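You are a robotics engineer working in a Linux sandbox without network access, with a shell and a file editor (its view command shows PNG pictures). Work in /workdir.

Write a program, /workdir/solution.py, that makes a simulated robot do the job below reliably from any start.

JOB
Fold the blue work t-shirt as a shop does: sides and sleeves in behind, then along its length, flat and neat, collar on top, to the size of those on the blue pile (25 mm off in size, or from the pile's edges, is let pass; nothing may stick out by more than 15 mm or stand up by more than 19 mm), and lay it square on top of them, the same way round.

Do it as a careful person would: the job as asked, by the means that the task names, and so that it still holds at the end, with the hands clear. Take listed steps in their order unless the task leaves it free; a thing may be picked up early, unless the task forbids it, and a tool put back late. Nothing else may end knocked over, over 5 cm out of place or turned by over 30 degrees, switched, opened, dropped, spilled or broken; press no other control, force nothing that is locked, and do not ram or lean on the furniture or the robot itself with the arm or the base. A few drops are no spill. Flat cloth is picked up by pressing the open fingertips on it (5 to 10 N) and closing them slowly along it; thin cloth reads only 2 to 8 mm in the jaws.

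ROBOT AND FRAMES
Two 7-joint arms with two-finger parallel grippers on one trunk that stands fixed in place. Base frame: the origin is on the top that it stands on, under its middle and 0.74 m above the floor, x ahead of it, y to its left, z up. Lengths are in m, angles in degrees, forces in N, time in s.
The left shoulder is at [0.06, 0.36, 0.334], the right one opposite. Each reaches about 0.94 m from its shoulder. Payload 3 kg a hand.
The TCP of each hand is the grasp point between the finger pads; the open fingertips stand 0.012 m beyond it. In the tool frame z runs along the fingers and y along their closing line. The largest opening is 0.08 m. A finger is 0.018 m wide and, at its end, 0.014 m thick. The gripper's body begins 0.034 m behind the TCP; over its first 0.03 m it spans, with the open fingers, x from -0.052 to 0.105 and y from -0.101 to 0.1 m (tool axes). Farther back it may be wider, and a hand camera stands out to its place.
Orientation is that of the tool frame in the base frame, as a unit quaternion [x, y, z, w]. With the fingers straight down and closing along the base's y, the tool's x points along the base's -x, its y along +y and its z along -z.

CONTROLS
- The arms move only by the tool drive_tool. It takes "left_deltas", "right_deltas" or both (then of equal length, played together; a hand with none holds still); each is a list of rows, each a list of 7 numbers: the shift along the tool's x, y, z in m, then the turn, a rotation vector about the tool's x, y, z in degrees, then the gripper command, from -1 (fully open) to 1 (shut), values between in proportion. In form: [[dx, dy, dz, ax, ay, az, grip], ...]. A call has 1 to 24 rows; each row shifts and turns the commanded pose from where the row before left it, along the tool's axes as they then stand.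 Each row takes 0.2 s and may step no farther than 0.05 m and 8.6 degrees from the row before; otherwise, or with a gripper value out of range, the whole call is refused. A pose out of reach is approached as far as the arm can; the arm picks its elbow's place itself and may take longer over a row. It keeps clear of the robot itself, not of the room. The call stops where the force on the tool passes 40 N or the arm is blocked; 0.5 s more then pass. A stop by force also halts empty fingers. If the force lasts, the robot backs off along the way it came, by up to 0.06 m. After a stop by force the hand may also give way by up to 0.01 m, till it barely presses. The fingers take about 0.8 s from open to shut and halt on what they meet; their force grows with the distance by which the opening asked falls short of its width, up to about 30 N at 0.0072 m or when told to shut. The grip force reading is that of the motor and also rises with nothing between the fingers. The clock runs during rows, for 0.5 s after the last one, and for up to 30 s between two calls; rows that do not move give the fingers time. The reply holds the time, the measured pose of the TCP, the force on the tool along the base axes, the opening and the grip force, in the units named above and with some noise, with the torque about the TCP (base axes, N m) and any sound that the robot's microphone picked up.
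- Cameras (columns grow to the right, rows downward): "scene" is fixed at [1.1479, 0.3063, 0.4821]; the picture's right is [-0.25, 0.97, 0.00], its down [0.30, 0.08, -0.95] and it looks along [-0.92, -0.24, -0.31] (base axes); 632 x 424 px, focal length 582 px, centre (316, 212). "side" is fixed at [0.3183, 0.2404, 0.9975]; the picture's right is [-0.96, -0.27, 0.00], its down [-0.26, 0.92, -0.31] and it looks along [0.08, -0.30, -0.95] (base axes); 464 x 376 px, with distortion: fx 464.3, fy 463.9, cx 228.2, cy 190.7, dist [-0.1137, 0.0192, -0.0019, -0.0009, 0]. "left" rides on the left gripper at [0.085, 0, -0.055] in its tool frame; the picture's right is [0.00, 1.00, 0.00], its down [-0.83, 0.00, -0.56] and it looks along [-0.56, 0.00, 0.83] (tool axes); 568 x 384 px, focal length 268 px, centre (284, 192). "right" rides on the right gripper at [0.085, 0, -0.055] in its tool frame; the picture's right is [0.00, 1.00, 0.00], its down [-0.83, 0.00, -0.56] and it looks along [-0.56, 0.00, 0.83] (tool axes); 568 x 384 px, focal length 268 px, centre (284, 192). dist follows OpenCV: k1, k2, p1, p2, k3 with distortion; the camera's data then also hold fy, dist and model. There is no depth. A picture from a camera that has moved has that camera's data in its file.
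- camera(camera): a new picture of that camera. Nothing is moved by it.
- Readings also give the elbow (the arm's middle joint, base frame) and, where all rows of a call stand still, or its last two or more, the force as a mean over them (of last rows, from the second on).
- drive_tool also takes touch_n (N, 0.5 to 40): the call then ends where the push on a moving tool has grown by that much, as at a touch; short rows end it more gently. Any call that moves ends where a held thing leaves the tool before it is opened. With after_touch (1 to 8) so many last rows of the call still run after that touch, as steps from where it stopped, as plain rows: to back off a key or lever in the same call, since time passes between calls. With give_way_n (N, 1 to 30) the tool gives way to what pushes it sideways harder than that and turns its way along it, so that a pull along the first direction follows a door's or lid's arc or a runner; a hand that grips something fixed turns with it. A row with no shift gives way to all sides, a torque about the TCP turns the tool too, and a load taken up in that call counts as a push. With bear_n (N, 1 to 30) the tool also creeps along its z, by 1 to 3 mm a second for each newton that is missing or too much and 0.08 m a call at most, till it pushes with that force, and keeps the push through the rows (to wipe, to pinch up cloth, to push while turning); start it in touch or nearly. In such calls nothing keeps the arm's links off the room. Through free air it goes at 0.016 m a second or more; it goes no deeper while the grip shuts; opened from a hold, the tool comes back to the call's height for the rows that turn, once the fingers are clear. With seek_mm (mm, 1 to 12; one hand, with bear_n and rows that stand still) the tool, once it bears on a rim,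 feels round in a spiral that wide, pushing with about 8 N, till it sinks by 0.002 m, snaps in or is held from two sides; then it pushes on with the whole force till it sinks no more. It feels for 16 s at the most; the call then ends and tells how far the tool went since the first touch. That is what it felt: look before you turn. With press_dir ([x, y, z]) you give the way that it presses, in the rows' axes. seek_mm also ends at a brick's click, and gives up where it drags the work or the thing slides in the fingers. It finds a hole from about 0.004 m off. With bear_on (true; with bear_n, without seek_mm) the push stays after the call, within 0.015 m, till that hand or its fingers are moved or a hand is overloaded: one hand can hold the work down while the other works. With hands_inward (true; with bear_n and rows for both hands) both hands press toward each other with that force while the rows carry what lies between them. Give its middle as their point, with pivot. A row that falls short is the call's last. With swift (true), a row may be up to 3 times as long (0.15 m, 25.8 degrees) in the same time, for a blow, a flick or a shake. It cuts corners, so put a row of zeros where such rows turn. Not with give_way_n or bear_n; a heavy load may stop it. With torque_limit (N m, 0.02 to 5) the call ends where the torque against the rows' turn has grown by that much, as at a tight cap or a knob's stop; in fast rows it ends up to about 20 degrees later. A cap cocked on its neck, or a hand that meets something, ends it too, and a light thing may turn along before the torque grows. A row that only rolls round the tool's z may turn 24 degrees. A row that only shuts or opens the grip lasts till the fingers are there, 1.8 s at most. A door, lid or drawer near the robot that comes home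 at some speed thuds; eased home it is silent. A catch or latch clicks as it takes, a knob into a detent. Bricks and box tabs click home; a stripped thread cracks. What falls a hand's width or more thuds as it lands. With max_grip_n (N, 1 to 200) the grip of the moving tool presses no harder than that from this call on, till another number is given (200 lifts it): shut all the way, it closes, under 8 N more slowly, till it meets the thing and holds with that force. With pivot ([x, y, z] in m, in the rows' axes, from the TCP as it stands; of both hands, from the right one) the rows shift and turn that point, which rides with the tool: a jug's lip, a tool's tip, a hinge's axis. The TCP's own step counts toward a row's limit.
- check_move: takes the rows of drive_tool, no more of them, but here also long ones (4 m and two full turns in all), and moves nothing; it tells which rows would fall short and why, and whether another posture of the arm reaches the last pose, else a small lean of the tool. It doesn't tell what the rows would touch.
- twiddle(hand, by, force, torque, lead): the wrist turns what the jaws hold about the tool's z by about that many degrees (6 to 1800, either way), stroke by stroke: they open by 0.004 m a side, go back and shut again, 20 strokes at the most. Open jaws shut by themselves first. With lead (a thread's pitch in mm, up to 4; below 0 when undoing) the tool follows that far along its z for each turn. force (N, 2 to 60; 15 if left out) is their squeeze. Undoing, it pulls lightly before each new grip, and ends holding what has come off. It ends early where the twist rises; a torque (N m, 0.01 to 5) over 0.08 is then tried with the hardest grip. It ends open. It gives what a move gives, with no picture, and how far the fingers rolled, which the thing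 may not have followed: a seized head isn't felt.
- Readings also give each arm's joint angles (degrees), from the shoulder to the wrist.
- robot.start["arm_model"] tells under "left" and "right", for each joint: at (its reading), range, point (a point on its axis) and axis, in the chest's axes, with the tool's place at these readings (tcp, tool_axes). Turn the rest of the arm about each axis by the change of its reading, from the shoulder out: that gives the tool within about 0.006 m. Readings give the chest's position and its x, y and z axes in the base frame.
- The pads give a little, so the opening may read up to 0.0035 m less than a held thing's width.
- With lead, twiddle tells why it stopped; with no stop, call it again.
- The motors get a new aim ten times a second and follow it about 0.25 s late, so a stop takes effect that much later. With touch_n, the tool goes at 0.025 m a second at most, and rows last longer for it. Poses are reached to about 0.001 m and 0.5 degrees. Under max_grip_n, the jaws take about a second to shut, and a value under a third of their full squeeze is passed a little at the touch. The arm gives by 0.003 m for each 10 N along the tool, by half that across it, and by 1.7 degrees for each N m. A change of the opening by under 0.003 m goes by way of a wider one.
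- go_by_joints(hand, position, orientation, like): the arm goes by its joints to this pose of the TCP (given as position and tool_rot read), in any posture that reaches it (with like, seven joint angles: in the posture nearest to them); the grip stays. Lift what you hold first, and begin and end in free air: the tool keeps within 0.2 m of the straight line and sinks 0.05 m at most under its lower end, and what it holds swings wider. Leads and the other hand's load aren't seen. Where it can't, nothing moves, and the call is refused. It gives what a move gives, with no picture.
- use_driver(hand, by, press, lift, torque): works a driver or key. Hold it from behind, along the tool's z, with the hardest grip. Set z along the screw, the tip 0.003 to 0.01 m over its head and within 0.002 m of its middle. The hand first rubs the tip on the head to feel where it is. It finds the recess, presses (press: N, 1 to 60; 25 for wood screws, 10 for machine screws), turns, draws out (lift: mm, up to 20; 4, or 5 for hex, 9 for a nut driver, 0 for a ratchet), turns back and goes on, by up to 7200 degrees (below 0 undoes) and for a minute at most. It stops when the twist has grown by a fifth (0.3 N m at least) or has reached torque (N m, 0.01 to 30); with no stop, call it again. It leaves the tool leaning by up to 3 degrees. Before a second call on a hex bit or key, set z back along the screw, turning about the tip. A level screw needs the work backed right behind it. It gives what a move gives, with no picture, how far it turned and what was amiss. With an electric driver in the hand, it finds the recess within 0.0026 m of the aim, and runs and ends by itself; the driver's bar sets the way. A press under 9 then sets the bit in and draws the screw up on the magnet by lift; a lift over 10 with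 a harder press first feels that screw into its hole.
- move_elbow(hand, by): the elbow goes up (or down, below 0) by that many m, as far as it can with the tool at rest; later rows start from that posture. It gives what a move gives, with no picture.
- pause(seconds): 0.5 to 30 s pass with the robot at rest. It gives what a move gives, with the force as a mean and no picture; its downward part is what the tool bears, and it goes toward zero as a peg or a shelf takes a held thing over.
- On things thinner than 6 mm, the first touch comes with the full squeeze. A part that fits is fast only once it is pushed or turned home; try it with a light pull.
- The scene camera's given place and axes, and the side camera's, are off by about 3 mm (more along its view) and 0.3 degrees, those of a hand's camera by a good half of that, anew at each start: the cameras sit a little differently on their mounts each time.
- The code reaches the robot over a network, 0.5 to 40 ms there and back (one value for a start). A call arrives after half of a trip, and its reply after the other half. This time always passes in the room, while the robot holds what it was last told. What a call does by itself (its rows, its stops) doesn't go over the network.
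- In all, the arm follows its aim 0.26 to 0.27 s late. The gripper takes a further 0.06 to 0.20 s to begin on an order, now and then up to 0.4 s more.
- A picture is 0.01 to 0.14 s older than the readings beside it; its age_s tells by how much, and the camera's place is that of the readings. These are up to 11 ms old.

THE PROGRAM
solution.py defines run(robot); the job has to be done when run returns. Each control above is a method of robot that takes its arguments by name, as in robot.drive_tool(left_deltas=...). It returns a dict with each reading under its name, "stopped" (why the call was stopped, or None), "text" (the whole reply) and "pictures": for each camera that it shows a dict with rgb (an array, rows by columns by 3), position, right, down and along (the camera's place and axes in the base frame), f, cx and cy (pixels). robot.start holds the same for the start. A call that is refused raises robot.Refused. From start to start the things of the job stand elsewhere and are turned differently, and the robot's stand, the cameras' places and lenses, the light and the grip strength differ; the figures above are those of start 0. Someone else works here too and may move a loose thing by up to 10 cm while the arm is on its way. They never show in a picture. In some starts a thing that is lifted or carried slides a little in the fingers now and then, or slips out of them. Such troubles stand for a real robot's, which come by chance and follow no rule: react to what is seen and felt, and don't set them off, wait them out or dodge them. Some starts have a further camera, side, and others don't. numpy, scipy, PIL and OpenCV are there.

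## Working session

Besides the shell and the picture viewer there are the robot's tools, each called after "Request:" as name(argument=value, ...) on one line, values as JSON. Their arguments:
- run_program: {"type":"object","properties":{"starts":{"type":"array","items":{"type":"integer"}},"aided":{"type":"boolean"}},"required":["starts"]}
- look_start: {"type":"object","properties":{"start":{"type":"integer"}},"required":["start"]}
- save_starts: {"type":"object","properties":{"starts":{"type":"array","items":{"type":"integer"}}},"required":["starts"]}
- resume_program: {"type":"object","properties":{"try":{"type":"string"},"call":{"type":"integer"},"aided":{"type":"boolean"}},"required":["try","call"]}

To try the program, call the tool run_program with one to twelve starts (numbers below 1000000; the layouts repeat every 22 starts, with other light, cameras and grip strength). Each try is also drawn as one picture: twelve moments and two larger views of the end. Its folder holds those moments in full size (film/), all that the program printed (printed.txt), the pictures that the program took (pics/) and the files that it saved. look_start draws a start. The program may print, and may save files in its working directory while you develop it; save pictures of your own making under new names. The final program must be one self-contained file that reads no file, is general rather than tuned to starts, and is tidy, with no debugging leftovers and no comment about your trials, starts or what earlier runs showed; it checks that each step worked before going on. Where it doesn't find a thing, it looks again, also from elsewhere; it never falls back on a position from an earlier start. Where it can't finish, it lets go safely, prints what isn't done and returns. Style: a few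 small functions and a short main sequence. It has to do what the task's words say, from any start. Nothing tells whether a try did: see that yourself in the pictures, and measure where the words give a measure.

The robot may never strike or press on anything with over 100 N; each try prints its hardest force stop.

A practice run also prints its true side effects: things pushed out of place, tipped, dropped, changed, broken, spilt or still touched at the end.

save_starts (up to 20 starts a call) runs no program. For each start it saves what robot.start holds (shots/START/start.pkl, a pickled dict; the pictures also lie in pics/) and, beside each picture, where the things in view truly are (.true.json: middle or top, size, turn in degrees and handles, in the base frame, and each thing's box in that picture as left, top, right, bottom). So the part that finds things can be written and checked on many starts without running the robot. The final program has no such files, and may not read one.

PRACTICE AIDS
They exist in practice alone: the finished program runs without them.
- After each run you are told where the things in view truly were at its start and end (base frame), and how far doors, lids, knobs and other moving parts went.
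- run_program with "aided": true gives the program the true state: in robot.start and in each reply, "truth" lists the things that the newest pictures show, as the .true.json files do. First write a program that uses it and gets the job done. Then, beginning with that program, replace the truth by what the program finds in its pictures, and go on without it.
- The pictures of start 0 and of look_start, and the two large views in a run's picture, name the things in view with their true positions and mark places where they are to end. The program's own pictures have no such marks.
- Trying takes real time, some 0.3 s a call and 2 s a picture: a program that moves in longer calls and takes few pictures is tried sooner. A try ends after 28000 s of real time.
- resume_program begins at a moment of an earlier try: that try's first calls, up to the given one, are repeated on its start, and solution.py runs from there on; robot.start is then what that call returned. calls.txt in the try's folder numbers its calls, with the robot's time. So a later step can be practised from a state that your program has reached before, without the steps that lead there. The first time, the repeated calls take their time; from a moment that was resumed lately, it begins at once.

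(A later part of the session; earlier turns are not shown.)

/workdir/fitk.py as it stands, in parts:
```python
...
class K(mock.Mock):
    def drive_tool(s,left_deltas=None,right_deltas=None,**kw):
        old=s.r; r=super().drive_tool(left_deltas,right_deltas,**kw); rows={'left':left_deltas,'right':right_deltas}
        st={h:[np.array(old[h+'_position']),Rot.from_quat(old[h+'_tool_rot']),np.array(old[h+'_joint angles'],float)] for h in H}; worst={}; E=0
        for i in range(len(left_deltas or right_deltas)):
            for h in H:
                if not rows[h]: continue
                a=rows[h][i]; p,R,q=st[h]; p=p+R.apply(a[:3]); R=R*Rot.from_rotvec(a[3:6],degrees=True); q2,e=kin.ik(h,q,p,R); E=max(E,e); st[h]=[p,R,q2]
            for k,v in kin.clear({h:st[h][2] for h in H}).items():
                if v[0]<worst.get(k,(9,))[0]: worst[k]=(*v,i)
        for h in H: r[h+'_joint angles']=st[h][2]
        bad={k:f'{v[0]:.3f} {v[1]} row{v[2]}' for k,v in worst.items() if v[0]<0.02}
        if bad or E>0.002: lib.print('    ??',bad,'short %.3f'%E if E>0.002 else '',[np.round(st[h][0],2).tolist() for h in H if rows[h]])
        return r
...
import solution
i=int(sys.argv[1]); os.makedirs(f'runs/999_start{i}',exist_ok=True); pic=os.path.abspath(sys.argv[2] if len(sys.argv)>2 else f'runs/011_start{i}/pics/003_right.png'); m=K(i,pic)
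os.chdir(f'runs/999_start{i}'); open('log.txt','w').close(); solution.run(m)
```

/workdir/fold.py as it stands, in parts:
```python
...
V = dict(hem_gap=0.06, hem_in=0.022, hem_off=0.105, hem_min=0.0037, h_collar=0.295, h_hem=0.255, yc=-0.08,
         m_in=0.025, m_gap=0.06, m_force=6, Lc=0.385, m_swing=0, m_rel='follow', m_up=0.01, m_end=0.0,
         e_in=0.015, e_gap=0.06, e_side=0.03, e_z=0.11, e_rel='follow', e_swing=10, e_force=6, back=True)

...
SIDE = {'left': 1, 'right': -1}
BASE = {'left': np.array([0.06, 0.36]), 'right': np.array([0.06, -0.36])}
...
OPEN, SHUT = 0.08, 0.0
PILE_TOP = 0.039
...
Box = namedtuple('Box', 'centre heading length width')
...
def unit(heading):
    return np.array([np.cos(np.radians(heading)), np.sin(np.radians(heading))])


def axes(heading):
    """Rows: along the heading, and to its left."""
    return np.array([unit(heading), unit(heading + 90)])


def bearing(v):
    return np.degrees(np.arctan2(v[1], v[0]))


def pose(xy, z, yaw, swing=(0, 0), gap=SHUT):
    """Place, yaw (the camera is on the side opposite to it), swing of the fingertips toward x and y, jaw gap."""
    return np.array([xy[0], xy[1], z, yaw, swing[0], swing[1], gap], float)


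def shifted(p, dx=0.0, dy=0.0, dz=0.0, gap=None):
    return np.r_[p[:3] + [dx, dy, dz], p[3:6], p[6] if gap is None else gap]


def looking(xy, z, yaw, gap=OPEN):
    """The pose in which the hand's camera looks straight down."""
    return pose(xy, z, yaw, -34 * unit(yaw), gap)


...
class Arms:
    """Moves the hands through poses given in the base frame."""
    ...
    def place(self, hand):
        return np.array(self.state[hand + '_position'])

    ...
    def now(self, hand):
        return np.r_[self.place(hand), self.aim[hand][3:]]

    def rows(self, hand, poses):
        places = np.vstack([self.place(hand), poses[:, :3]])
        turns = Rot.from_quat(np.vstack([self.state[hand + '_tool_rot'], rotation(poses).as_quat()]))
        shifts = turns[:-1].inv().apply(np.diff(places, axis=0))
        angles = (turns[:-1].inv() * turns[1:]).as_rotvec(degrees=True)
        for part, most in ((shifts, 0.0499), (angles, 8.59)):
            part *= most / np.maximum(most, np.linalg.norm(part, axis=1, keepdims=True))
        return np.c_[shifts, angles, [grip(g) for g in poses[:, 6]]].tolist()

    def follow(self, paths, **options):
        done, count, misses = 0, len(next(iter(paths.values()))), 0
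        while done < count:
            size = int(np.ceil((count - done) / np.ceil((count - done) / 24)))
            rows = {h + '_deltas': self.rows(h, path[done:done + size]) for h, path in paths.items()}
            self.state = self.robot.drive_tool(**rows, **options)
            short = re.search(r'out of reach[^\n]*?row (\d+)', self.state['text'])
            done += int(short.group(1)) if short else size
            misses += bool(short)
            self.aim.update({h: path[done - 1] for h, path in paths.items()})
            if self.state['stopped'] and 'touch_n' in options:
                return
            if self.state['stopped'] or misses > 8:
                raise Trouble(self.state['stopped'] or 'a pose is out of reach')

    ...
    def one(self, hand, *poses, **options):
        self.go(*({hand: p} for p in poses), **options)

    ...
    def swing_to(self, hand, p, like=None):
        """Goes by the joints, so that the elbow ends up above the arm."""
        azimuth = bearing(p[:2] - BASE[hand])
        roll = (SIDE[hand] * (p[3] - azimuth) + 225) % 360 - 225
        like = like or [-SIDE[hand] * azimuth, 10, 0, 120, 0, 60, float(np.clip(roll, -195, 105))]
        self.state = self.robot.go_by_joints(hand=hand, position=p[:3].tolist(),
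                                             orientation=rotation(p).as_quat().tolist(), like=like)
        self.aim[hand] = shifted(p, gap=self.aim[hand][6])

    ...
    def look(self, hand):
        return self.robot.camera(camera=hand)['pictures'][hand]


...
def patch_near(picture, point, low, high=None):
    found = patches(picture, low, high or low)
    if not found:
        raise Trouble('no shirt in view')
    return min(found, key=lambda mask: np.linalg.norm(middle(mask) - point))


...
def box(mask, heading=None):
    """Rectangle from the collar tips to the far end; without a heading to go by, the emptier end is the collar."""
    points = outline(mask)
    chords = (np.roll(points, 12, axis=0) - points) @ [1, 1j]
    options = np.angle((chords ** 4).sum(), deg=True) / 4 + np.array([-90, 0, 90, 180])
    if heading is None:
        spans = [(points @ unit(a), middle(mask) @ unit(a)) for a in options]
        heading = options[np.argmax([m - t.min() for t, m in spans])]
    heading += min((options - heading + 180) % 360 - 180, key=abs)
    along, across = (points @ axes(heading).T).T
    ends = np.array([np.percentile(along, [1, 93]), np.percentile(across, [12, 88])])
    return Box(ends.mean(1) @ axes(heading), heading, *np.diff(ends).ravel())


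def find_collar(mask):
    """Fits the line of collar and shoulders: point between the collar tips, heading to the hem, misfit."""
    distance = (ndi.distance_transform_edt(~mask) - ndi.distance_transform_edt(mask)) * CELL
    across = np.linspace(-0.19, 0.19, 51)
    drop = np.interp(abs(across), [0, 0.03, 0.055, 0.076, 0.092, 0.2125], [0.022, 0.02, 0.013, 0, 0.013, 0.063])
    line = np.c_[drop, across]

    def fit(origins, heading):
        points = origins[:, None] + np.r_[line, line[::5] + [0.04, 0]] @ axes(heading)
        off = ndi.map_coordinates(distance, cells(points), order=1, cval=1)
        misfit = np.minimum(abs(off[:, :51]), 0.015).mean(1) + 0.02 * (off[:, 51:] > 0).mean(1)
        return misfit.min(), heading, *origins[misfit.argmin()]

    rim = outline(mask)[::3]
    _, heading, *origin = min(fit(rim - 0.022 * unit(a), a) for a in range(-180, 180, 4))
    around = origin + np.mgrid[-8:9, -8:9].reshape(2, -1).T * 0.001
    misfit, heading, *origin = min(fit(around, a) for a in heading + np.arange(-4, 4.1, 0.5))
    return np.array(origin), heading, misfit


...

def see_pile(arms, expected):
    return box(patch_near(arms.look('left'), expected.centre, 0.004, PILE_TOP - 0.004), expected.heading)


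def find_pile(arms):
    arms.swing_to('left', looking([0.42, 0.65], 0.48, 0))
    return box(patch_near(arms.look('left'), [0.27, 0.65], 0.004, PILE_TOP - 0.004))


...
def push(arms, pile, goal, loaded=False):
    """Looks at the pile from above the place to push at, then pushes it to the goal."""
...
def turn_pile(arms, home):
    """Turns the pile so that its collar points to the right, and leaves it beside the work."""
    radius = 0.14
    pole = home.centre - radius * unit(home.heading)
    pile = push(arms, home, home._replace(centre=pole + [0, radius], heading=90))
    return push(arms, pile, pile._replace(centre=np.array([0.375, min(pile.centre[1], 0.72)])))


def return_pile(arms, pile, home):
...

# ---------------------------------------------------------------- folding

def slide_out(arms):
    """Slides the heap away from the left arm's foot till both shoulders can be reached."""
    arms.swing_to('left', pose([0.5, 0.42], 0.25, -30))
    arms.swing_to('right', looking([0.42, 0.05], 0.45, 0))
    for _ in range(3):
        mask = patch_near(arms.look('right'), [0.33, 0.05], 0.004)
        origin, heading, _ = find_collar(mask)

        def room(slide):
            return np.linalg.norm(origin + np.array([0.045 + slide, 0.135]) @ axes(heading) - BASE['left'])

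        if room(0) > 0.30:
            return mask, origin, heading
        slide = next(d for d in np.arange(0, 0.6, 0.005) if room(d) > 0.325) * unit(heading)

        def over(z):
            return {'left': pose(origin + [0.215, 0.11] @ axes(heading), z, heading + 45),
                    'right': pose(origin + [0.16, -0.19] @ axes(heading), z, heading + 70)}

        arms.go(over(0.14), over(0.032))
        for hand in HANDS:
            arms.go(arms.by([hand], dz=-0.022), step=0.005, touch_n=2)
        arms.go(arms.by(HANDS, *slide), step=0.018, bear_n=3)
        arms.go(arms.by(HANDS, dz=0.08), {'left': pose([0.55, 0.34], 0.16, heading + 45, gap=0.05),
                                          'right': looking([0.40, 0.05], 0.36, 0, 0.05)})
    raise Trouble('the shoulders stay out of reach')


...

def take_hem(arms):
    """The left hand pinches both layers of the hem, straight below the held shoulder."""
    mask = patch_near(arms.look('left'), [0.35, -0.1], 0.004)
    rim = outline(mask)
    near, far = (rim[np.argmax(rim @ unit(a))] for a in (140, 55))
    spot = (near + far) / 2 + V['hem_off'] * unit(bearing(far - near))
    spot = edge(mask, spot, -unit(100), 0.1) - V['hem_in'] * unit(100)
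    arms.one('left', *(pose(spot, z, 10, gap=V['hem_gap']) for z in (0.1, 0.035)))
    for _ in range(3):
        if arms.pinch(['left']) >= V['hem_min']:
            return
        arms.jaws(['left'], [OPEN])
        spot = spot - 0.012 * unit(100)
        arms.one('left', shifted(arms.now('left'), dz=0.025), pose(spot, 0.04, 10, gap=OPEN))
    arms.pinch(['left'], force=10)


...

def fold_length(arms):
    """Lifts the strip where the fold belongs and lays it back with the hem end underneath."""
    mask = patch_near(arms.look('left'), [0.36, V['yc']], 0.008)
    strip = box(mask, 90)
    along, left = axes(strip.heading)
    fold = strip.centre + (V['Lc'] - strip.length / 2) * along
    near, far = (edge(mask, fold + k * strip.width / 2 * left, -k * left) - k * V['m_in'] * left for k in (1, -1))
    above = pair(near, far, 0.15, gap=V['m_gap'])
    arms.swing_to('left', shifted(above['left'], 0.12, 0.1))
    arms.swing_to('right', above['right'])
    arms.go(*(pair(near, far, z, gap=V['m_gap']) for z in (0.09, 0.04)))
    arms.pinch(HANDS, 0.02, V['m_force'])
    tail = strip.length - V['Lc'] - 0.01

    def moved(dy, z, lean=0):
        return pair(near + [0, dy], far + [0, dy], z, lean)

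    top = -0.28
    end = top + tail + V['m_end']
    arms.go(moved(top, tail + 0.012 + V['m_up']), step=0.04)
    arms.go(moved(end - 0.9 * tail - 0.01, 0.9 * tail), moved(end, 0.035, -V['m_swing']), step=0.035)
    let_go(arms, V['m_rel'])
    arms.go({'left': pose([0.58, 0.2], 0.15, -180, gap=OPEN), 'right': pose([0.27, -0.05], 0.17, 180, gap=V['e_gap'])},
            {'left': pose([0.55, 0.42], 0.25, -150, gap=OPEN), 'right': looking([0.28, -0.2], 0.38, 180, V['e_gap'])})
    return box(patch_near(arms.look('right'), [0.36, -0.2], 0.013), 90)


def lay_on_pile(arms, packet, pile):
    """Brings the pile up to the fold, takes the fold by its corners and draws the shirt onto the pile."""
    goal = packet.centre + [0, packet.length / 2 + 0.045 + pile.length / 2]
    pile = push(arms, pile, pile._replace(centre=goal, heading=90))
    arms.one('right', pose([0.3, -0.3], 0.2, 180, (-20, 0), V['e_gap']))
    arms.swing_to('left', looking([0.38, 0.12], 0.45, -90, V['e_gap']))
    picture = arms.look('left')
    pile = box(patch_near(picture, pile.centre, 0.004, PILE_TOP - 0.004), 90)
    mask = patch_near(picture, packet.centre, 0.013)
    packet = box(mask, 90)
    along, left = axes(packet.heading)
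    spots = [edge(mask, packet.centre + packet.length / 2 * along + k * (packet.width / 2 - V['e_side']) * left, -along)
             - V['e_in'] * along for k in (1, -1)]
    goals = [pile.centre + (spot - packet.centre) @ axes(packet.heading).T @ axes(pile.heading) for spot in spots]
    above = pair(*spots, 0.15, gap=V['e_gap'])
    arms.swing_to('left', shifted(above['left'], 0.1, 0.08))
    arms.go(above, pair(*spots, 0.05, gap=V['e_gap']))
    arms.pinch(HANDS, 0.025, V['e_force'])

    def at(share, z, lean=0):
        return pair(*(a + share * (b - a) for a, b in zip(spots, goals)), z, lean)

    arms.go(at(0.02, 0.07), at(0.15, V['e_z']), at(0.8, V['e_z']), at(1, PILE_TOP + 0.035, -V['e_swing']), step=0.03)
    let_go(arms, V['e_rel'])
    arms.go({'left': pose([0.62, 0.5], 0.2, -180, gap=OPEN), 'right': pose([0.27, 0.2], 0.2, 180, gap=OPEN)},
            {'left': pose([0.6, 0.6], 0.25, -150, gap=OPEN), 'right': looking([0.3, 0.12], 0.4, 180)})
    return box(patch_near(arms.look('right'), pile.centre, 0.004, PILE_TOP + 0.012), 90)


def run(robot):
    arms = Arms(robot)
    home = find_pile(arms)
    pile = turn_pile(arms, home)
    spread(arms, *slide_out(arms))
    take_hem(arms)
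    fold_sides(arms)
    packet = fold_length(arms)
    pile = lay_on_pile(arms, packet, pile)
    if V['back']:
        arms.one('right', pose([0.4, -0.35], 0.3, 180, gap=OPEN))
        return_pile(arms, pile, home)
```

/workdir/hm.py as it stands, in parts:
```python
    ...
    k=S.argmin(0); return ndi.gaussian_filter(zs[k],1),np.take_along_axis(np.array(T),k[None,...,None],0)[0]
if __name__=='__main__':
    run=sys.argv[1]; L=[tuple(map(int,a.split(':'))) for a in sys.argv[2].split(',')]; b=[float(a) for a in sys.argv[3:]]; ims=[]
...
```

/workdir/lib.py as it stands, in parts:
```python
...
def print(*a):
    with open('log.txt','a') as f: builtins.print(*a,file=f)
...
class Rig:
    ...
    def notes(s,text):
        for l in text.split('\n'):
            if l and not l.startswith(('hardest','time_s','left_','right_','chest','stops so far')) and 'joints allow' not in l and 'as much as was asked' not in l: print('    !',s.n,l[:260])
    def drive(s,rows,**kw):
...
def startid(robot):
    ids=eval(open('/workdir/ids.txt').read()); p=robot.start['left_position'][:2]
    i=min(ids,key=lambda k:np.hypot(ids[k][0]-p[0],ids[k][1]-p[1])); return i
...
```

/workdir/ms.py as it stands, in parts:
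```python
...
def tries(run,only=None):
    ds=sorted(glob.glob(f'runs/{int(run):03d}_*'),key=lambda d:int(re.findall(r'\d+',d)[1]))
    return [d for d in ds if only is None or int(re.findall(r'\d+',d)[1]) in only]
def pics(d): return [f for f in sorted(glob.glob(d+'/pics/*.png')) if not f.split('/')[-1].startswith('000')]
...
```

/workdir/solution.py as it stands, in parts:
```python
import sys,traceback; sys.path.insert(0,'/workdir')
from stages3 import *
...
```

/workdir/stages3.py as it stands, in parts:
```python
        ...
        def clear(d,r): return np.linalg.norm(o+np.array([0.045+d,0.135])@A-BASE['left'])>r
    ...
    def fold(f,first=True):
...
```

```bash
cd /workdir && sed -i 's/np.percentile(along, \[1, 93\]), np.percentile(across, \[12, 88\])/np.percentile(along, [0.3, 98]), np.percentile(across, [5, 95])/; s/0.004, PILE_TOP - 0.004/0.01, PILE_TOP - 0.01/g' fold.py && python3 - <<'E'
import sys; sys.path.insert(0,'/workdir')
import fold,vis,ms,numpy as np,re,time
np.set_printoptions(precision=3,suppress=True)
def load(f): return {k:(np.array(v) if isinstance(v,list) else v) for k,v in vis.load(f).items()}
for d in ms.tries(18)[:6]:
    m=fold.patch_near(load(ms.pics(d)[0]),[0.27,0.65],0.01,0.029); b=fold.box(m)
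    T=eval(re.search(r'pile (.*)',open(d+'/log.txt').read()).group(1))
    print(d,b.centre,round(b.heading,1),round(b.length,3),round(b.width,3),'top',(b.centre-T[0][0][:2])@fold.axes(b.heading).T,round(b.heading+90-T[0][1],1))
for s,i in ((4,6),(9,6),(10,5),(11,6),(6,5)):
    print(fold.box(fold.patch_near(load(ms.pics(ms.tries(16,[s])[0])[i]),[0.36,0],0.008),90))
for s in (0,1,2,3,4,6,7):
    t=time.time(); print(fold.find_collar(fold.patch_near(load(ms.pics(ms.tries(16,[s])[0])[0]),[0.33,0.05],0.004)),round(time.time()-t,2),open(f'runs/016_start{s}/log.txt').read().split('collar')[1][:50].split('\n')[0])
E
cat > wrap.py <<'E'
"""logging stand-in around the robot, for experiments"""
import sys,time,traceback,inspect,numpy as np,builtins
sys.path.insert(0,'/workdir')
import fold
np.set_printoptions(precision=3,suppress=True,linewidth=200)
def log(*a):
    with open('log.txt','a') as f: builtins.print(*a,file=f)
def startid(robot):
    ids=eval(open('/workdir/ids.txt').read()); p=robot.start['left_position'][:2]
    return min(ids,key=lambda k:np.hypot(ids[k][0]-p[0],ids[k][1]-p[1]))
def stage():
    S=[f for f in inspect.stack(0) if f.filename.endswith('fold.py') and 'self' not in f.frame.f_locals and not f.function.startswith('<')]
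    return f'{S[0].function}:{S[0].lineno}' if S else ''
class Logged:
    def __init__(s,robot,film=()):
        s.robot=robot; s.start=robot.start; s.Refused=robot.Refused; s.n=0; s.k=0; s.t0=time.time(); s.film=film
    def call(s,name,**kw):
        s.n+=1
        try: r=getattr(s.robot,name)(**kw)
        except s.Refused as e: log(f'[{s.n}] {stage()} {name} REFUSED {str(e)[:200]}'); raise
        if name=='camera':
            T=r.get('truth'); T=(T['things'] if isinstance(T,dict) else T) or []
            log(f"  pic {s.k} {kw['camera']} {stage()}",*[(t['top_z'],t['corners'] if kw['camera']!='scene' else '') if 'blue' in t['name'] else (t['centre'],t['yaw']) for t in T if kw['camera']!='scene' or 'blue' in t['name']]); s.k+=1; return r
        H=[h for h in fold.HANDS if h+'_deltas' in kw or kw.get('hand')==h]
        log(f"[{s.n} {time.time()-s.t0:.0f}s {r['time_s']:.1f}] {stage()} {'J' if name=='go_by_joints' else ''}",*[f"{h[0]}{np.round(r[h+'_position'],3).tolist()} F{np.linalg.norm(r[h+'_contact_force']):.0f} w{r[h+'_width']*1e3:.1f} q{np.round(r[h+'_joint angles']).astype(int).tolist()}".replace(', ',',') for h in H])
        for l in r['text'].split('\n'):
            if l and not l.startswith(('hardest','time_s','left_','right_','chest','stops so far')) and 'joints allow' not in l and 'as much as was asked' not in l: log('    !',l[:260])
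        if name=='drive_tool' and stage().split(':')[0] in s.film: s.call('camera',camera='scene')
        return r
    def __getattr__(s,name): return lambda **kw:s.call(name,**kw)
def traced(name):
    f=getattr(fold,name)
    def g(*a,**k):
        r=f(*a,**k); log('   ',name,*[np.round(np.array(x,float),3) for x in r]); return r
    setattr(fold,name,g)
for n in ('box','find_collar'): traced(n)
def stereo(where):
    look=fold.Arms.look
    def two(self,hand):
        p=look(self,hand); st=stage()
        if st.split(':')[0] in where and not (st.startswith('lay_on_pile') and hand=='left'):
            self.one(hand,fold.shifted(self.now(hand),dy=-0.1)); look(self,hand)
        return p
    fold.Arms.look=two
def guarded(f,*a):
    try: return f(*a)
    except Exception: log(traceback.format_exc())
E
cat > exp15.py <<'E'
import sys; sys.path.insert(0,'/workdir')
from wrap import *
from fold import *
def job(robot):
    arms=Arms(robot); home=find_pile(arms); pile=turn_pile(arms,home)
    pile=push(arms,pile,pile._replace(centre=np.array([0.375,0.63])))
    arms.swing_to('right',pose([0.4,-0.35],0.3,180))
    for y in (0.02,):
        arms.swing_to('left',pose([0.37,y],0.38,90)); arms.one('left',pose([0.37,y],0.14,90),pose([0.39,0.3],0.14,83))
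    return_pile(arms,pile,home)
def run(robot): guarded(job,Logged(robot))
E
cat > kmock.py <<'E'
"""kmock.py START: runs solution.py on a kinematic model with a made-up bench picture"""
import sys,os,pickle,json,numpy as np,kin,cv2,inspect
from scipy.spatial.transform import Rotation as Rot
import fold,wrap,vis,ms
H=fold.HANDS
class K:
    class Refused(Exception): pass
    def __init__(s,i): s.start=pickle.load(open(f'/workdir/shots/{i}/start.pkl','rb')); s.r=dict(s.start,text='',stopped=None)
    def drive_tool(s,left_deltas=None,right_deltas=None,**kw):
        r=dict(s.r); rows={'left':left_deltas,'right':right_deltas}; st={h:[np.array(r[h+'_position']),Rot.from_quat(r[h+'_tool_rot']),np.array(r[h+'_joint angles'],float)] for h in H}; worst={}; E=0; n=len(left_deltas or right_deltas)
        assert 1<=n<=24 and (not(left_deltas and right_deltas) or len(left_deltas)==len(right_deltas))
        for i in range(n):
            for h in H:
                if not rows[h]: continue
                a=rows[h][i]; assert np.linalg.norm(a[:3])<=0.05 and np.linalg.norm(a[3:6])<=8.6
                p,R,q=st[h]; p=p+R.apply(a[:3]); R=R*Rot.from_rotvec(a[3:6],degrees=True); q2,e=kin.ik(h,q,p,R); E=max(E,e); st[h]=[p,R,q2]; r[h+'_width']=max(0.005,0.04*(1-a[6]))
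            for k,v in kin.clear({h:st[h][2] for h in H}).items():
                if v[0]<worst.get(k,(9,))[0]: worst[k]=(*v,i)
        for h in H: r[h+'_position'],r[h+'_tool_rot'],r[h+'_joint angles']=st[h][0].tolist(),st[h][1].as_quat().tolist(),st[h][2]
        bad={k:f'{v[0]:.3f} {v[1]} row{v[2]}' for k,v in worst.items() if v[0]<(0.0 if 'bench' in k else 0.02)}
        r['text']=f'?? {bad} '+('short %.3f'%E if E>0.002 else '') if bad or E>0.002 else ''; r['time_s']+=0.2*n+0.5; s.r=r; return r
    def go_by_joints(s,hand,position,orientation,like=None):
        r=dict(s.r); r[hand+'_position']=list(position); r[hand+'_tool_rot']=list(orientation); r['time_s']+=2.5
        r[hand+'_joint angles'],e=kin.ik(hand,like,np.array(position),Rot.from_quat(orientation),it=80)
        bad={k:f'{v[0]:.3f} {v[1]}' for k,v in kin.clear({h:np.array(r[h+'_joint angles']) for h in H}).items() if v[0]<0.02}
        r['text']=f'?? {bad} {e:.3f}' if bad or e>0.002 else ''; s.r=r; return r
    def pause(s,seconds): return s.r
    def camera(s,camera): return {'pictures':{camera:None}}
def rect(c,a,L,W):
    q=(np.stack(np.meshgrid(*map(np.arange,fold.GRID),indexing='ij'),-1)*fold.CELL+fold.CORNER-c)@fold.axes(a).T
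    return (abs(q[...,0])<L/2)&(abs(q[...,1])<W/2)
def fake(i):
    """made-up masks by stage"""
    real=fold.patch_near; see=fold.see_pile; n=[0]
    load=lambda f:{k:(np.array(v) if isinstance(v,list) else v) for k,v in vis.load(f).items()}
    def patch(picture,point,low,high=None):
        names=[f.function for f in inspect.stack(0)]
        if 'find_pile' in names: return real(load(ms.pics(f'/workdir/runs/018_start{i}')[0]),point,low,high)
        if 'slide_out' in names: n[0]+=1; return real(load(ms.pics(f'/workdir/runs/016_start{i}')[min(n[0]-1,1)]),point,low,high)
        if 'take_hem' in names: return rect([0.37,-0.12],100,0.42,0.36)
        if 'fold_length' in names and low<0.01: return rect([0.375,fold.V['yc']],90,0.70,0.28)
        if high is None: return rect([0.375,-0.2],90,0.375,0.285)
        return rect(point,90,0.372,0.286)
    fold.patch_near=patch; fold.see_pile=lambda arms,e,*a:e
if __name__=='__main__':
    i=int(sys.argv[1]); fake(i); import solution
    os.makedirs(f'runs/999_start{i}',exist_ok=True); os.chdir(f'runs/999_start{i}'); open('log.txt','w').close(); solution.run(K(i)); print(open('log.txt').read())
E
cp exp15.py solution.py; python3 kmock.py 2 | cut -c1-200
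```

```text
runs/018_start0 [0.307 0.599] 6.5 0.351 0.276 top [ 0.001 -0.001] 0.5
runs/018_start1 [0.271 0.693] 14.4 0.354 0.281 top [0.004 0.002] 0.4
runs/018_start2 [0.207 0.607] 0.9 0.35 0.277 top [ 0.006 -0.006] -0.1
runs/018_start3 [0.237 0.641] 10.7 0.354 0.279 top [0.004 0.003] 0.7
runs/018_start4 [0.318 0.7  ] -9.3 0.356 0.279 top [0.003 0.001] -1.3
runs/018_start6 [0.308 0.608] 6.3 0.351 0.276 top [0.002 0.   ] 0.3
Box(centre=array([ 0.38 , -0.013]), heading=np.float64(87.08745063563924), length=np.float64(0.6878926360732618), width=np.float64(0.2846294055520899))
Box(centre=array([0.387, 0.014]), heading=np.float64(94.04568547159326), length=np.float64(0.6723508563629867), width=np.float64(0.26928310356331775))
Box(centre=array([ 0.376, -0.018]), heading=np.float64(89.99540381963033), length=np.float64(0.6774452747629969), width=np.float64(0.3159987273471762))
Box(centre=array([0.385, 0.021]), heading=np.float64(87.13841626408163), length=np.float64(0.6816960269690395), width=np.float64(0.297618246314169))
Box(centre=array([0.376, 0.033]), heading=np.float64(91.68472694559512), length=np.float64(0.6641591144930481), width=np.float64(0.27740968094191554))
(array([0.128, 0.189]), np.float64(-34.0), np.float64(0.0019786759160964635)) 0.15  [0.12694792 0.18898206] -34.0 0.00187428885660373
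(array([0.181, 0.296]), np.float64(-45.0), np.float64(0.0019165943496392843)) 0.14  [0.18344365 0.29755635] -45.0 0.00190591720155570
(array([0.151, 0.267]), np.float64(-30.0), np.float64(0.0019367806324599186)) 0.13  [0.15094717 0.267     ] -29.5 0.00191167634023691
(array([0.156, 0.24 ]), np.float64(-31.5), np.float64(0.0019719295003324437)) 0.12  [0.15754898 0.24198206] -32.0 0.00194133905216990
(array([0.169, 0.282]), np.float64(-39.0), np.float64(0.0018226582306569514)) 0.13  [0.16930173 0.28284505] -39.0 0.00171789798226380
(array([0.19 , 0.165]), np.float64(-26.0), np.float64(0.0020405834158445735)) 0.13  [0.18990505 0.16398779] -26.0 0.00198435529160877
(array([0.169, 0.198]), np.float64(-34.0), np.float64(0.0019261489108746456)) 0.12  [0.16854925 0.19498206] -33.5 0.00186689248578216
[1 0s 2.5] find_pile:256 J l[0.42,0.65,0.48] F1 w79.9 q[-33,1,3,94,-18,114,-33]
  pic 0 left find_pile:257
    box [0.207 0.607] 0.872 0.35 0.277
[3 0s 5.0] push:281 J l[0.324,0.43,0.379] F1 w79.9 q[-15,-54,0,156,0,78,-104]
    ! ?? {'backl': '-0.052 '} 0.000
[4 0s 7.3] push:284  l[0.324,0.43,0.039] F1 w80.0 q[-97,-41,111,166,94,38,-165]
    ! ?? {'backl': '-0.052  row0', 'postl': '-0.002  row4', 'liml': '0.004 q4 row4', 'selfl': '0.009  row5'} 
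[5 0s 10.6] push:285  l[0.353,0.674,0.019] F1 w80.0 q[-148,-62,115,140,88,53,-147]
[6 0s 13.9] push:285  l[0.236,0.859,0.019] F1 w80.0 q[-164,-94,102,131,102,83,-116]
    ! ?? {'liml': '0.000 q1 row7'} short 0.058
[7 0s 15.4] push:286  l[0.236,0.859,0.179] F1 w80.0 q[-164,-79,87,125,84,84,-126]
    ! ?? {'liml': '0.000 q1 row0'} short 0.084
[8 0s 17.9] push:281 J l[-0.111,0.755,0.379] F1 w80.0 q[-113,-22,0,135,0,67,67]
[9 0s 20.2] push:284  l[-0.111,0.755,0.039] F1 w80.0 q[-113,19,0,149,0,12,67]
[10 0s 24.9] push:285  l[0.206,0.731,0.019] F1 w80.0 q[-65,21,-2,153,6,6,107]
[11 0s 26.4] push:286  l[0.206,0.731,0.179] F1 w80.0 q[-61,-10,-8,156,-2,34,113]
[12 0s 28.9] push:281 J l[0.375,0.935,0.379] F1 w80.0 q[-61,18,0,88,0,74,29]
[13 0s 31.2] push:284  l[0.375,0.935,0.039] F1 w80.0 q[-61,43,0,101,0,36,29]
[14 0s 33.7] push:285  l[0.375,0.835,0.019] F1 w80.0 q[-57,35,0,121,0,24,34]
[15 0s 35.2] push:286  l[0.375,0.835,0.179] F1 w80.0 q[-57,16,0,123,0,42,34]
[16 0s 37.7]  J r[0.4,-0.35,0.3] F1 w79.7 q[2,-36,0,157,0,58,-178]
    ! ?? {'backr': '0.010 '} 0.000
[17 0s 40.2]  J l[0.37,0.02,0.38] F1 w80.0 q[96,-24,-43,129,-17,70,-208]
    ! ?? {'liml': '0.004 q7', 'backr': '0.010 '} 0.000
[18 0s 43.3]   l[0.39,0.3,0.14] F1 w5.0 q[88,-84,-87,160,-86,86,-208]
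    ! ?? {'liml': '0.000 q7 row2', 'backr': '0.010  row0'} short 0.029
[19 0s 45.8] push:281 J l[0.4,0.415,0.383] F1 w5.0 q[-9,-39,0,147,0,72,81]
    ! ?? {'backl': '-0.001 ', 'backr': '0.010 '} 0.000
[20 0s 48.1] push:284  l[0.4,0.415,0.043] F1 w80.0 q[-9,12,0,164,0,4,81]
    ! ?? {'backl': '0.003  row0', 'backr': '0.010  row0'} 
[21 0s 51.0] push:285  l[0.303,0.505,0.023] F1 w80.0 q[-28,14,-7,172,-16,-6,51]
    ! ?? {'liml': '0.010 q4 row11', 'backr': '0.010  row0'} 
[22 0s 52.5] push:286  l[0.303,0.505,0.183] F1 w80.0 q[-160,58,115,171,-60,62,81]
    ! ?? {'backl': '-0.058  row4', 'liml': '0.002 q4 row0', 'selfl': '0.018  row1', 'backr': '0.010  row0'} 
[23 0s 55.0] push:281 J l[0.496,0.883,0.383] F1 w80.0 q[-50,23,0,79,0,78,-159]
    ! ?? {'backr': '0.010 '} 0.000
[24 0s 57.3] push:284  l[0.496,0.883,0.043] F1 w80.0 q[-50,46,0,94,0,40,-159]
    ! ?? {'backr': '0.010  row0'} 
[25 0s 62.6] push:285  l[0.414,0.526,0.023] F1 w80.0 q[-39,20,8,154,-25,7,-186]
    ! ?? {'backr': '0.010  row0'} 
[26 0s 64.1] push:286  l[0.414,0.526,0.183] F1 w80.0 q[-148,22,118,156,-31,39,-182]
    ! ?? {'backr': '0.010  row0'} 
[27 0s 66.6] return_pile:303 J l[0.307,0.607,0.45] F1 w80.0 q[-39,-20,5,122,-18,106,-36]
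    ! ?? {'backr': '0.010 '} 0.000
```

```bash
cd /workdir && python3 - <<'E'
s=open('fold.py').read()
a=s.index('def see_pile'); b=s.index('# ---------------------------------------------------------------- folding')
s=s[:a]+'''def see_pile(arms, around, heading=None):
    arms.swing_to('left', looking([np.clip(around[0] + 0.13, 0.32, 0.52), min(around[1], 0.68)], 0.48, 0))
    return box(patch_near(arms.look('left'), around, 0.01, PILE_TOP - 0.01), heading)


def hover(hand, p, z):
    """The pose raised to z, and moved out to where the arm need not fold up tight."""
    out = p[:2] - BASE[hand]
    return np.r_[BASE[hand] + out * max(1, 0.325 / np.linalg.norm(out)), z, p[3:]]


def push_way(pile, centre, heading):
    """Poses of two fingertips that steer the pile along one arc to this place and heading."""
    turn = np.radians(heading - pile.heading) or 1e-6
    chord = (centre - pile.centre) @ [1, 1j]
    travel = (bearing(centre - pile.centre) - np.degrees(turn) / 2 - pile.heading + 135) % 360 - 135
    side = 90 * round(travel / 90)
    yaw = {90: -90, -90: 90}.get(side, -180)
    depth, breadth = np.array([pile.length + 0.02, pile.width + 0.008])[::1 if yaw == -180 else -1] / 2
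    bend = 2 * np.sin(turn / 2) / abs(chord)
    skew = np.radians(travel - side)
    offset = np.clip(-0.017 * bend / np.cos(skew) - depth * np.tan(skew), 0.045 - breadth, breadth - 0.045)
    gap = min(OPEN, 2 * (breadth - abs(offset)) - 0.045)
    way = []
    for t, back in [(0, 0.035)] + [(t, 0.009) for t in np.linspace(0, 1, 13)] + [(1, 0.035)]:
        moved = chord * np.expm1(1j * turn * t) / np.expm1(1j * turn)
        facing = pile.heading + np.degrees(turn) * t
        tips = pile.centre + [moved.real, moved.imag] + np.array([-depth - back, offset]) @ axes(facing + side)
        way.append(pose(tips, V['push_z'], facing + yaw, gap=gap))
    return way


def push(arms, pile, centre, heading):
    start, *way = push_way(pile, np.asarray(centre), heading)
    arms.swing_to('left', hover('left', start, 0.14))
    arms.one('left', shifted(start, dz=0.035), start, *way, step=0.02)
    arms.one('left', shifted(way[-1], dz=0.03), hover('left', way[-1], 0.14))


def turn_pile(arms, home):
    """Turns the pile so that its collar points to the right, and leaves it beside the work."""
    radius = 0.125
    turned = home.centre + radius * (unit(90) - unit(home.heading))
    push(arms, home, turned, 90)
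    pile = see_pile(arms, turned, 90)
    parked = [0.375, min(pile.centre[1], 0.74)]
    push(arms, pile, parked, 90)
    return see_pile(arms, parked, 90)


def return_pile(arms, pile, home):
    radius, heading = 0.15, home.heading + 70
    halfway = home.centre + radius * (unit(home.heading + 90) + unit(heading - 90))
    push(arms, pile, halfway, heading)
    push(arms, see_pile(arms, halfway, heading), home.centre, home.heading)
    return see_pile(arms, home.centre, home.heading)


'''+s[b:]
s=s.replace("roll = (SIDE[hand] * (p[3] - azimuth) + 225) % 360 - 225","roll = SIDE[hand] * (p[3] - azimuth)")
s=s.replace("e_force=6, back=True","e_force=6, back=True, push_z=0.022")
s=s.replace("home = find_pile(arms)","home = see_pile(arms, [0.28, 0.65])")
s=s.replace("""    pile = push(arms, pile, pile._replace(centre=goal, heading=90))
""","""    push(arms, pile, goal, 90)
""").replace("pile = box(patch_near(picture, pile.centre, 0.01","pile = box(patch_near(picture, goal, 0.01")
open('fold.py','w').write(s)
s=open('kmock.py').read()
s=s.replace("if 'find_pile' in names: return","if 'see_pile' in names and not last: return").replace("n=[0]\n","n=[0]; last=[]; push=fold.push\n")
s=s.replace("        if 'slide_out'","        if 'see_pile' in names: return rect(np.array(last[-1][0]),last[-1][1],0.352,0.278)\n        if 'slide_out'")
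s=s.replace("fold.see_pile=lambda arms,e,*a:e","fold.push=lambda arms,p,c,h:(last.append((c,h)),push(arms,p,c,h))")
open('kmock.py','w').write(s)
E
cat > exp15.py <<'E'
import sys; sys.path.insert(0,'/workdir')
from wrap import *
from fold import *
def job(robot):
    V['push_z']=[0.019,0.022,0.025][startid(robot)%3]; log(V['push_z'])
    arms=Arms(robot); home=see_pile(arms,[0.28,0.65]); pile=turn_pile(arms,home)
    goal=[0.375,0.62]; fold.push(arms,pile,goal,90); pile=see_pile(arms,goal,90)
    return_pile(arms,pile,home)
def run(robot): guarded(job,Logged(robot))
E
cp exp15.py solution.py; python3 kmock.py 2 | cut -c1-200;  python3 kmock.py 4 | cut -c1-200
```

```text
0.025
[1 0s 2.5] see_pile:252 J l[0.41,0.65,0.48] F1 w79.9 q[-34,0,3,96,-18,113,-34]
  pic 0 left see_pile:253
    box [0.207 0.607] 0.872 0.35 0.277
[3 0s 5.0] push:285 J l[0.375,0.438,0.14] F1 w79.9 q[-14,-15,0,170,0,25,-103]
[4 0s 8.9] push:286  l[0.382,0.632,0.025] F1 w53.3 q[-36,21,-3,150,7,9,-100]
    ! ?? {'liml': '0.005 q4 row3'} 
[5 0s 12.8] push:286  l[0.26,0.866,0.025] F1 w53.3 q[-51,33,-15,126,21,23,-83]
[6 0s 14.1] push:287  l[0.26,0.866,0.14] F1 w53.3 q[-45,18,-23,128,12,36,-77]
[7 0s 16.6] see_pile:252 J l[0.32,0.68,0.48] F1 w53.3 q[-45,-11,5,109,-21,108,-42]
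  pic 1 left see_pile:253
    box [0.082 0.729] 90.0 0.35 0.276
[9 0s 19.1] push:285 J l[-0.095,0.729,0.14] F1 w53.3 q[-113,-3,0,156,0,27,67]
[10 0s 22.2] push:286  l[0.037,0.729,0.025] F1 w80.0 q[-93,18,0,159,2,4,85]
[11 0s 25.1] push:286  l[0.198,0.729,0.025] F1 w80.0 q[-66,19,-2,154,5,6,106]
[12 0s 26.4] push:287  l[0.198,0.729,0.14] F1 w80.0 q[-63,-4,-7,157,-1,26,111]
[13 0s 28.9] see_pile:252 J l[0.505,0.68,0.48] F1 w80.0 q[-29,20,1,69,-18,121,-33]
  pic 2 left see_pile:253
    box [0.375 0.729] 89.806 0.351 0.275
[15 0s 31.4] push:285 J l[0.375,0.949,0.14] F1 w80.0 q[-62,34,0,100,0,47,-152]
[16 0s 35.1] push:286  l[0.374,0.84,0.025] F1 w80.0 q[-57,35,0,120,0,25,-147]
[17 0s 36.4] push:287  l[0.374,0.84,0.14] F1 w80.0 q[-57,20,0,122,0,37,-147]
[18 0s 38.9] see_pile:252 J l[0.505,0.62,0.48] F1 w80.0 q[-25,14,2,77,-15,120,-27]
  pic 3 left see_pile:253
    box [0.375 0.619] 89.806 0.351 0.275
[20 0s 41.4] push:285 J l[0.402,0.398,0.14] F1 w80.0 q[-6,-11,0,166,0,25,-97]
[21 0s 45.3] push:286  l[0.301,0.49,0.025] F1 w80.0 q[-25,13,-8,174,-15,-7,-126]
    ! ?? {'liml': '0.001 q4 row16'} 
[22 0s 46.8] push:287  l[0.346,0.514,0.14] F1 w80.0 q[-154,27,114,167,-47,35,-106]
    ! ?? {'liml': '0.001 q4 row0'} 
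[23 0s 49.3] see_pile:252 J l[0.477,0.68,0.48] F1 w80.0 q[-31,14,2,77,-19,118,-34]
  pic 4 left see_pile:253
    box [0.347 0.707] 70.857 0.351 0.276
[25 0s 51.8] push:285 J l[0.511,0.884,0.14] F1 w80.0 q[-49,37,0,93,0,49,-158]
[26 0s 55.3] push:286  l[0.517,0.72,0.025] F1 w45.0 q[-44,36,5,118,-7,26,-168]
[27 0s 58.8] push:286  l[0.429,0.513,0.025] F1 w45.0 q[-37,20,9,153,-24,8,-184]
[28 0s 60.1] push:287  l[0.429,0.513,0.14] F1 w45.0 q[-52,-3,30,156,4,27,-204]
[29 0s 62.6] see_pile:252 J l[0.337,0.607,0.48] F1 w45.0 q[-36,-16,5,113,-17,111,-34]
  pic 5 left see_pile:253
    box [0.207 0.606] 0.926 0.352 0.277

0.022
[1 0s 2.5] see_pile:252 J l[0.41,0.65,0.48] F1 w80.1 q[-34,0,3,96,-18,113,-34]
  pic 0 left see_pile:253
    box [0.318 0.7  ] -9.284 0.356 0.279
[3 0s 5.0] push:285 J l[0.423,0.502,0.14] F1 w80.1 q[-21,-4,0,158,0,26,-121]
[4 0s 9.3] push:286  l[0.496,0.731,0.022] F1 w59.1 q[-31,36,-8,120,11,25,-106]
[5 0s 13.4] push:286  l[0.373,0.982,0.022] F1 w59.1 q[-46,53,-20,88,24,43,-77]
[6 0s 14.9] push:287  l[0.373,0.982,0.14] F1 w59.1 q[-43,41,-24,91,20,52,-75]
[7 0s 17.4] see_pile:252 J l[0.324,0.68,0.48] F1 w59.1 q[-44,-10,5,108,-21,108,-42]
  pic 1 left see_pile:253
    box [0.194 0.845] 90.0 0.35 0.276
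[9 0s 19.9] push:285 J l[0.017,0.927,0.14] F1 w59.1 q[-94,20,0,123,0,37,86]
[10 0s 24.6] push:286  l[0.198,0.822,0.022] F1 w80.0 q[-74,27,0,138,-1,15,107]
[11 0s 26.1] push:287  l[0.198,0.822,0.14] F1 w80.0 q[-74,8,1,141,0,31,107]
[12 0s 28.6] see_pile:252 J l[0.505,0.68,0.48] F1 w80.0 q[-29,20,1,69,-18,121,-33]
  pic 2 left see_pile:253
    box [0.375 0.739] 89.806 0.351 0.275
[14 0s 31.1] push:285 J l[0.375,0.959,0.14] F1 w80.0 q[-62,35,0,97,0,48,-152]
[15 0s 34.8] push:286  l[0.374,0.84,0.022] F1 w80.0 q[-57,35,0,120,0,25,-147]
[16 0s 36.3] push:287  l[0.374,0.84,0.14] F1 w80.0 q[-57,20,0,122,0,37,-147]
[17 0s 38.8] see_pile:252 J l[0.505,0.62,0.48] F1 w80.0 q[-25,14,2,77,-15,120,-27]
  pic 3 left see_pile:253
    box [0.375 0.619] 89.806 0.351 0.275
[19 0s 41.3] push:285 J l[0.38,0.417,0.14] F1 w80.0 q[-10,-15,0,170,0,25,-100]
[20 0s 46.6] push:286  l[0.28,0.63,0.022] F1 w45.0 q[-112,-91,110,157,108,83,-208]
    ! ?? {'liml': '0.001 q4 row1', 'selfl': '-0.002  row5'} short 0.081
[21 0s 48.1] push:287  l[0.28,0.63,0.14] F1 w45.0 q[-118,-33,79,161,56,41,-208]
    ! ?? {'liml': '0.001 q7 row3'} short 0.075
[22 0s 50.6] see_pile:252 J l[0.52,0.68,0.48] F1 w45.0 q[-28,24,1,63,-18,123,-33]
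  pic 4 left see_pile:253
    box [0.473 0.775] 60.718 0.351 0.277
[24 0s 53.1] push:285 J l[0.665,0.92,0.14] F1 w45.0 q[-43,73,0,30,0,77,-162]
    ! ?? {} 0.017
[25 0s 56.6] push:286  l[0.643,0.758,0.022] F1 w45.0 q[-38,53,4,86,-5,42,-176]
    ! ?? {} short 0.023
[26 0s 60.1] push:286  l[0.519,0.569,0.022] F1 w45.0 q[-39,30,12,134,-19,18,-200]
[27 0s 61.6] push:287  l[0.519,0.569,0.14] F1 w45.0 q[-46,12,21,137,-8,32,-208]
    ! ?? {'liml': '0.004 q7 row4'} 
[28 0s 64.1] see_pile:252 J l[0.448,0.68,0.48] F1 w45.0 q[-33,9,2,85,-19,115,-35]
  pic 5 left see_pile:253
    box [0.317 0.7  ] -9.286 0.351 0.277
```

```bash
cd /workdir && python3 - <<'E'
s=open('fold.py').read()
a=s.index('def return_pile'); b=s.index('# ---------------------------------------------------------------- folding')
s=s[:a]+'''def halfway(home):
    """Where the pile has passed the arm's foot and can be turned home from its far end."""
    ahead = max(0.41 - home.centre[0], 0.115)
    return home.centre + [ahead, ahead * np.tan(np.radians(30 + home.heading / 2))], 72


def return_pile(arms, pile, home):
    push(arms, pile, *halfway(home))
    push(arms, see_pile(arms, *halfway(home)), home.centre, home.heading + 4)
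    return see_pile(arms, home.centre, home.heading)


'''+s[b:]
s=s.replace("""        way.append(pose(tips, V['push_z'], facing + yaw, gap=gap))""","""        out = tips - BASE['left']
        lean = np.interp(np.linalg.norm(out), [0.25, 0.31, 0.75, 0.82], [-12, 0, 0, 18])
        way.append(pose(tips, V['push_z'], facing + yaw, lean * unit(bearing(out)), gap))""")
open('fold.py','w').write(s)
E
cat > t.py <<'E'
import fold,numpy as np
from fold import *
np.set_printoptions(precision=3,suppress=True)
L=[(0.305,0.6,96),(0.267,0.69,104),(0.201,0.612,91),(0.234,0.637,100),(0.314,0.7,82),(0.258,0.623,105),(0.337,0.612,88),(0.333,0.617,82),(0.303,0.689,97),(0.226,0.6,83),(0.3,0.603,79),(0.287,0.66,83)]
def ev(p,c,h):
    W=np.array(push_way(p,c,h)); r=np.linalg.norm(W[:,:2]-BASE['left'],axis=1); turn=np.radians(h-p.heading) or 1e-6; ch=(c-p.centre)@[1,1j]; cl=9
    for t in np.linspace(0,1,30):
        m=ch*np.expm1(1j*turn*t)/np.expm1(1j*turn); q=axes(p.heading+np.degrees(turn)*t)@(BASE['left']-p.centre-[m.real,m.imag]); cl=min(cl,np.linalg.norm(np.maximum(abs(q)-[0.18,0.143],0)))
    sk=(bearing(c-p.centre)-np.degrees(turn)/2-p.heading+45)%90-45
    return f'r {r.min():.2f}-{r.max():.2f} base {cl:.3f} skew {sk:4.0f} R {abs(ch)/2/np.sin(abs(turn)/2):.2f} gap {W[0,6]:.3f}'
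for x,y,a in L:
    home=Box(np.array([x+.004,y]),a-90,.352,.278); c,h=halfway(home)
    print((x,y,a),c,'|',ev(home._replace(centre=np.array([0.375,0.22]),heading=90),c,h),'|',ev(home._replace(centre=c,heading=h),home.centre,home.heading+4))
E
python3 t.py
```

```text
(0.305, 0.6, 96) [0.424 0.675] | r 0.29-0.48 base 0.153 skew    3 R 1.46 gap 0.080 | r 0.49-0.72 base 0.118 skew   -8 R 0.13 gap 0.045
(0.267, 0.69, 104) [0.41  0.795] | r 0.29-0.48 base 0.140 skew    6 R 1.84 gap 0.080 | r 0.52-0.80 base 0.162 skew   -8 R 0.19 gap 0.045
(0.201, 0.612, 91) [0.41  0.733] | r 0.29-0.48 base 0.143 skew    5 R 1.64 gap 0.080 | r 0.39-0.75 base 0.079 skew   -8 R 0.22 gap 0.045
(0.234, 0.637, 100) [0.41  0.757] | r 0.29-0.48 base 0.142 skew    5 R 1.72 gap 0.080 | r 0.45-0.77 base 0.102 skew   -8 R 0.22 gap 0.045
(0.314, 0.7, 82) [0.433 0.756] | r 0.29-0.48 base 0.154 skew    3 R 1.72 gap 0.080 | r 0.50-0.79 base 0.209 skew   -8 R 0.10 gap 0.045
(0.258, 0.623, 105) [0.41  0.737] | r 0.29-0.48 base 0.142 skew    5 R 1.65 gap 0.080 | r 0.48-0.76 base 0.105 skew   -8 R 0.21 gap 0.045
(0.337, 0.612, 88) [0.456 0.676] | r 0.30-0.47 base 0.172 skew   -1 R 1.48 gap 0.080 | r 0.51-0.75 base 0.148 skew   -8 R 0.11 gap 0.045
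(0.333, 0.617, 82) [0.452 0.673] | r 0.30-0.47 base 0.171 skew   -1 R 1.47 gap 0.080 | r 0.49-0.74 base 0.153 skew   -8 R 0.10 gap 0.045
(0.303, 0.689, 97) [0.422 0.765] | r 0.29-0.48 base 0.148 skew    4 R 1.75 gap 0.080 | r 0.53-0.79 base 0.183 skew   -8 R 0.14 gap 0.045
(0.226, 0.6, 83) [0.41 0.69] | r 0.29-0.48 base 0.144 skew    5 R 1.51 gap 0.080 | r 0.38-0.72 base 0.082 skew   -8 R 0.17 gap 0.045
(0.3, 0.603, 79) [0.419 0.655] | r 0.29-0.48 base 0.152 skew    3 R 1.40 gap 0.080 | r 0.44-0.70 base 0.124 skew   -8 R 0.10 gap 0.045
(0.287, 0.66, 83) [0.41  0.719] | r 0.29-0.48 base 0.143 skew    5 R 1.60 gap 0.080 | r 0.46-0.74 base 0.161 skew   -8 R 0.11 gap 0.045
```

```bash
cd /workdir && sed -i 's/np.radians(30 + home.heading \/ 2)/np.radians(37 + home.heading \/ 2)/' fold.py && python3 t.py && cat > exp15.py <<'E'
import sys; sys.path.insert(0,'/workdir')
from wrap import *
from fold import *
def job(robot):
    V['push_z']=[0.019,0.022,0.025,0.036][startid(robot)%4]; log(V['push_z'])
    arms=Arms(robot); home=see_pile(arms,[0.28,0.65]); pile=turn_pile(arms,home)
    goal=[0.375,0.56]; fold.push(arms,pile,goal,90); pile=see_pile(arms,goal,90)
    return_pile(arms,pile,home)
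def run(robot): guarded(job,Logged(robot))
E
cp exp15.py solution.py; python3 kmock.py 4 | cut -c1-200 | tail -16
```

```text
(0.305, 0.6, 96) [0.424 0.696] | r 0.29-0.48 base 0.152 skew    3 R 1.53 gap 0.080 | r 0.49-0.74 base 0.118 skew   -1 R 0.15 gap 0.045
(0.267, 0.69, 104) [0.41  0.824] | r 0.29-0.49 base 0.140 skew    6 R 1.93 gap 0.080 | r 0.52-0.82 base 0.162 skew   -1 R 0.21 gap 0.075
(0.201, 0.612, 91) [0.41  0.769] | r 0.29-0.48 base 0.142 skew    5 R 1.76 gap 0.080 | r 0.40-0.77 base 0.083 skew   -1 R 0.23 gap 0.080
(0.234, 0.637, 100) [0.41  0.792] | r 0.29-0.48 base 0.140 skew    5 R 1.83 gap 0.080 | r 0.46-0.79 base 0.102 skew   -1 R 0.24 gap 0.080
(0.314, 0.7, 82) [0.433 0.775] | r 0.29-0.48 base 0.153 skew    3 R 1.78 gap 0.080 | r 0.50-0.80 base 0.212 skew   -1 R 0.11 gap 0.045
(0.258, 0.623, 105) [0.41  0.768] | r 0.29-0.48 base 0.142 skew    5 R 1.76 gap 0.080 | r 0.48-0.77 base 0.105 skew   -1 R 0.23 gap 0.080
(0.337, 0.612, 88) [0.456 0.696] | r 0.30-0.47 base 0.171 skew   -1 R 1.54 gap 0.080 | r 0.51-0.76 base 0.148 skew   -1 R 0.12 gap 0.045
(0.333, 0.617, 82) [0.452 0.692] | r 0.30-0.47 base 0.169 skew   -0 R 1.53 gap 0.080 | r 0.49-0.75 base 0.154 skew   -1 R 0.11 gap 0.045
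(0.303, 0.689, 97) [0.422 0.787] | r 0.29-0.48 base 0.147 skew    4 R 1.82 gap 0.080 | r 0.53-0.80 base 0.183 skew   -1 R 0.15 gap 0.045
(0.226, 0.6, 83) [0.41  0.719] | r 0.29-0.48 base 0.143 skew    5 R 1.60 gap 0.080 | r 0.38-0.74 base 0.087 skew   -1 R 0.18 gap 0.045
(0.3, 0.603, 79) [0.419 0.673] | r 0.29-0.48 base 0.150 skew    3 R 1.46 gap 0.080 | r 0.44-0.72 base 0.125 skew   -1 R 0.11 gap 0.045
(0.287, 0.66, 83) [0.41  0.739] | r 0.29-0.48 base 0.142 skew    5 R 1.66 gap 0.080 | r 0.46-0.76 base 0.163 skew   -1 R 0.12 gap 0.045
    box [0.375 0.56 ] 89.806 0.353 0.275
[19 0s 42.1] push:287 J l[0.384,0.335,0.14] F1 w80.0 q[4,-12,0,165,0,35,-86]
[20 0s 47.2] push:288  l[0.323,0.576,0.019] F1 w80.0 q[-44,18,0,163,-17,0,-135]
    ! ?? {'liml': '0.010 q4 row5'} 
[21 0s 48.7] push:289  l[0.323,0.576,0.14] F1 w80.0 q[-59,-13,22,167,11,25,-155]
[22 0s 51.2] see_pile:252 J l[0.52,0.68,0.48] F1 w80.0 q[-28,24,1,63,-18,123,-33]
  pic 4 left see_pile:253
    box [0.432 0.773] 72.004 0.351 0.276
[24 0s 53.7] push:287 J l[0.593,0.953,0.14] F1 w80.0 q[-48,52,0,71,0,45,-156]
[25 0s 57.2] push:288  l[0.611,0.795,0.019] F1 w45.0 q[-43,52,5,87,-6,41,-170]
[26 0s 60.7] push:288  l[0.528,0.583,0.019] F1 w45.0 q[-42,32,14,130,-22,20,-195]
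[27 0s 62.2] push:289  l[0.528,0.583,0.14] F1 w45.0 q[-50,14,24,134,-10,34,-204]
[28 0s 64.7] see_pile:252 J l[0.448,0.68,0.48] F1 w45.0 q[-33,9,2,85,-19,115,-35]
  pic 5 left see_pile:253
    box [0.317 0.7  ] -5.291 0.351 0.277
```

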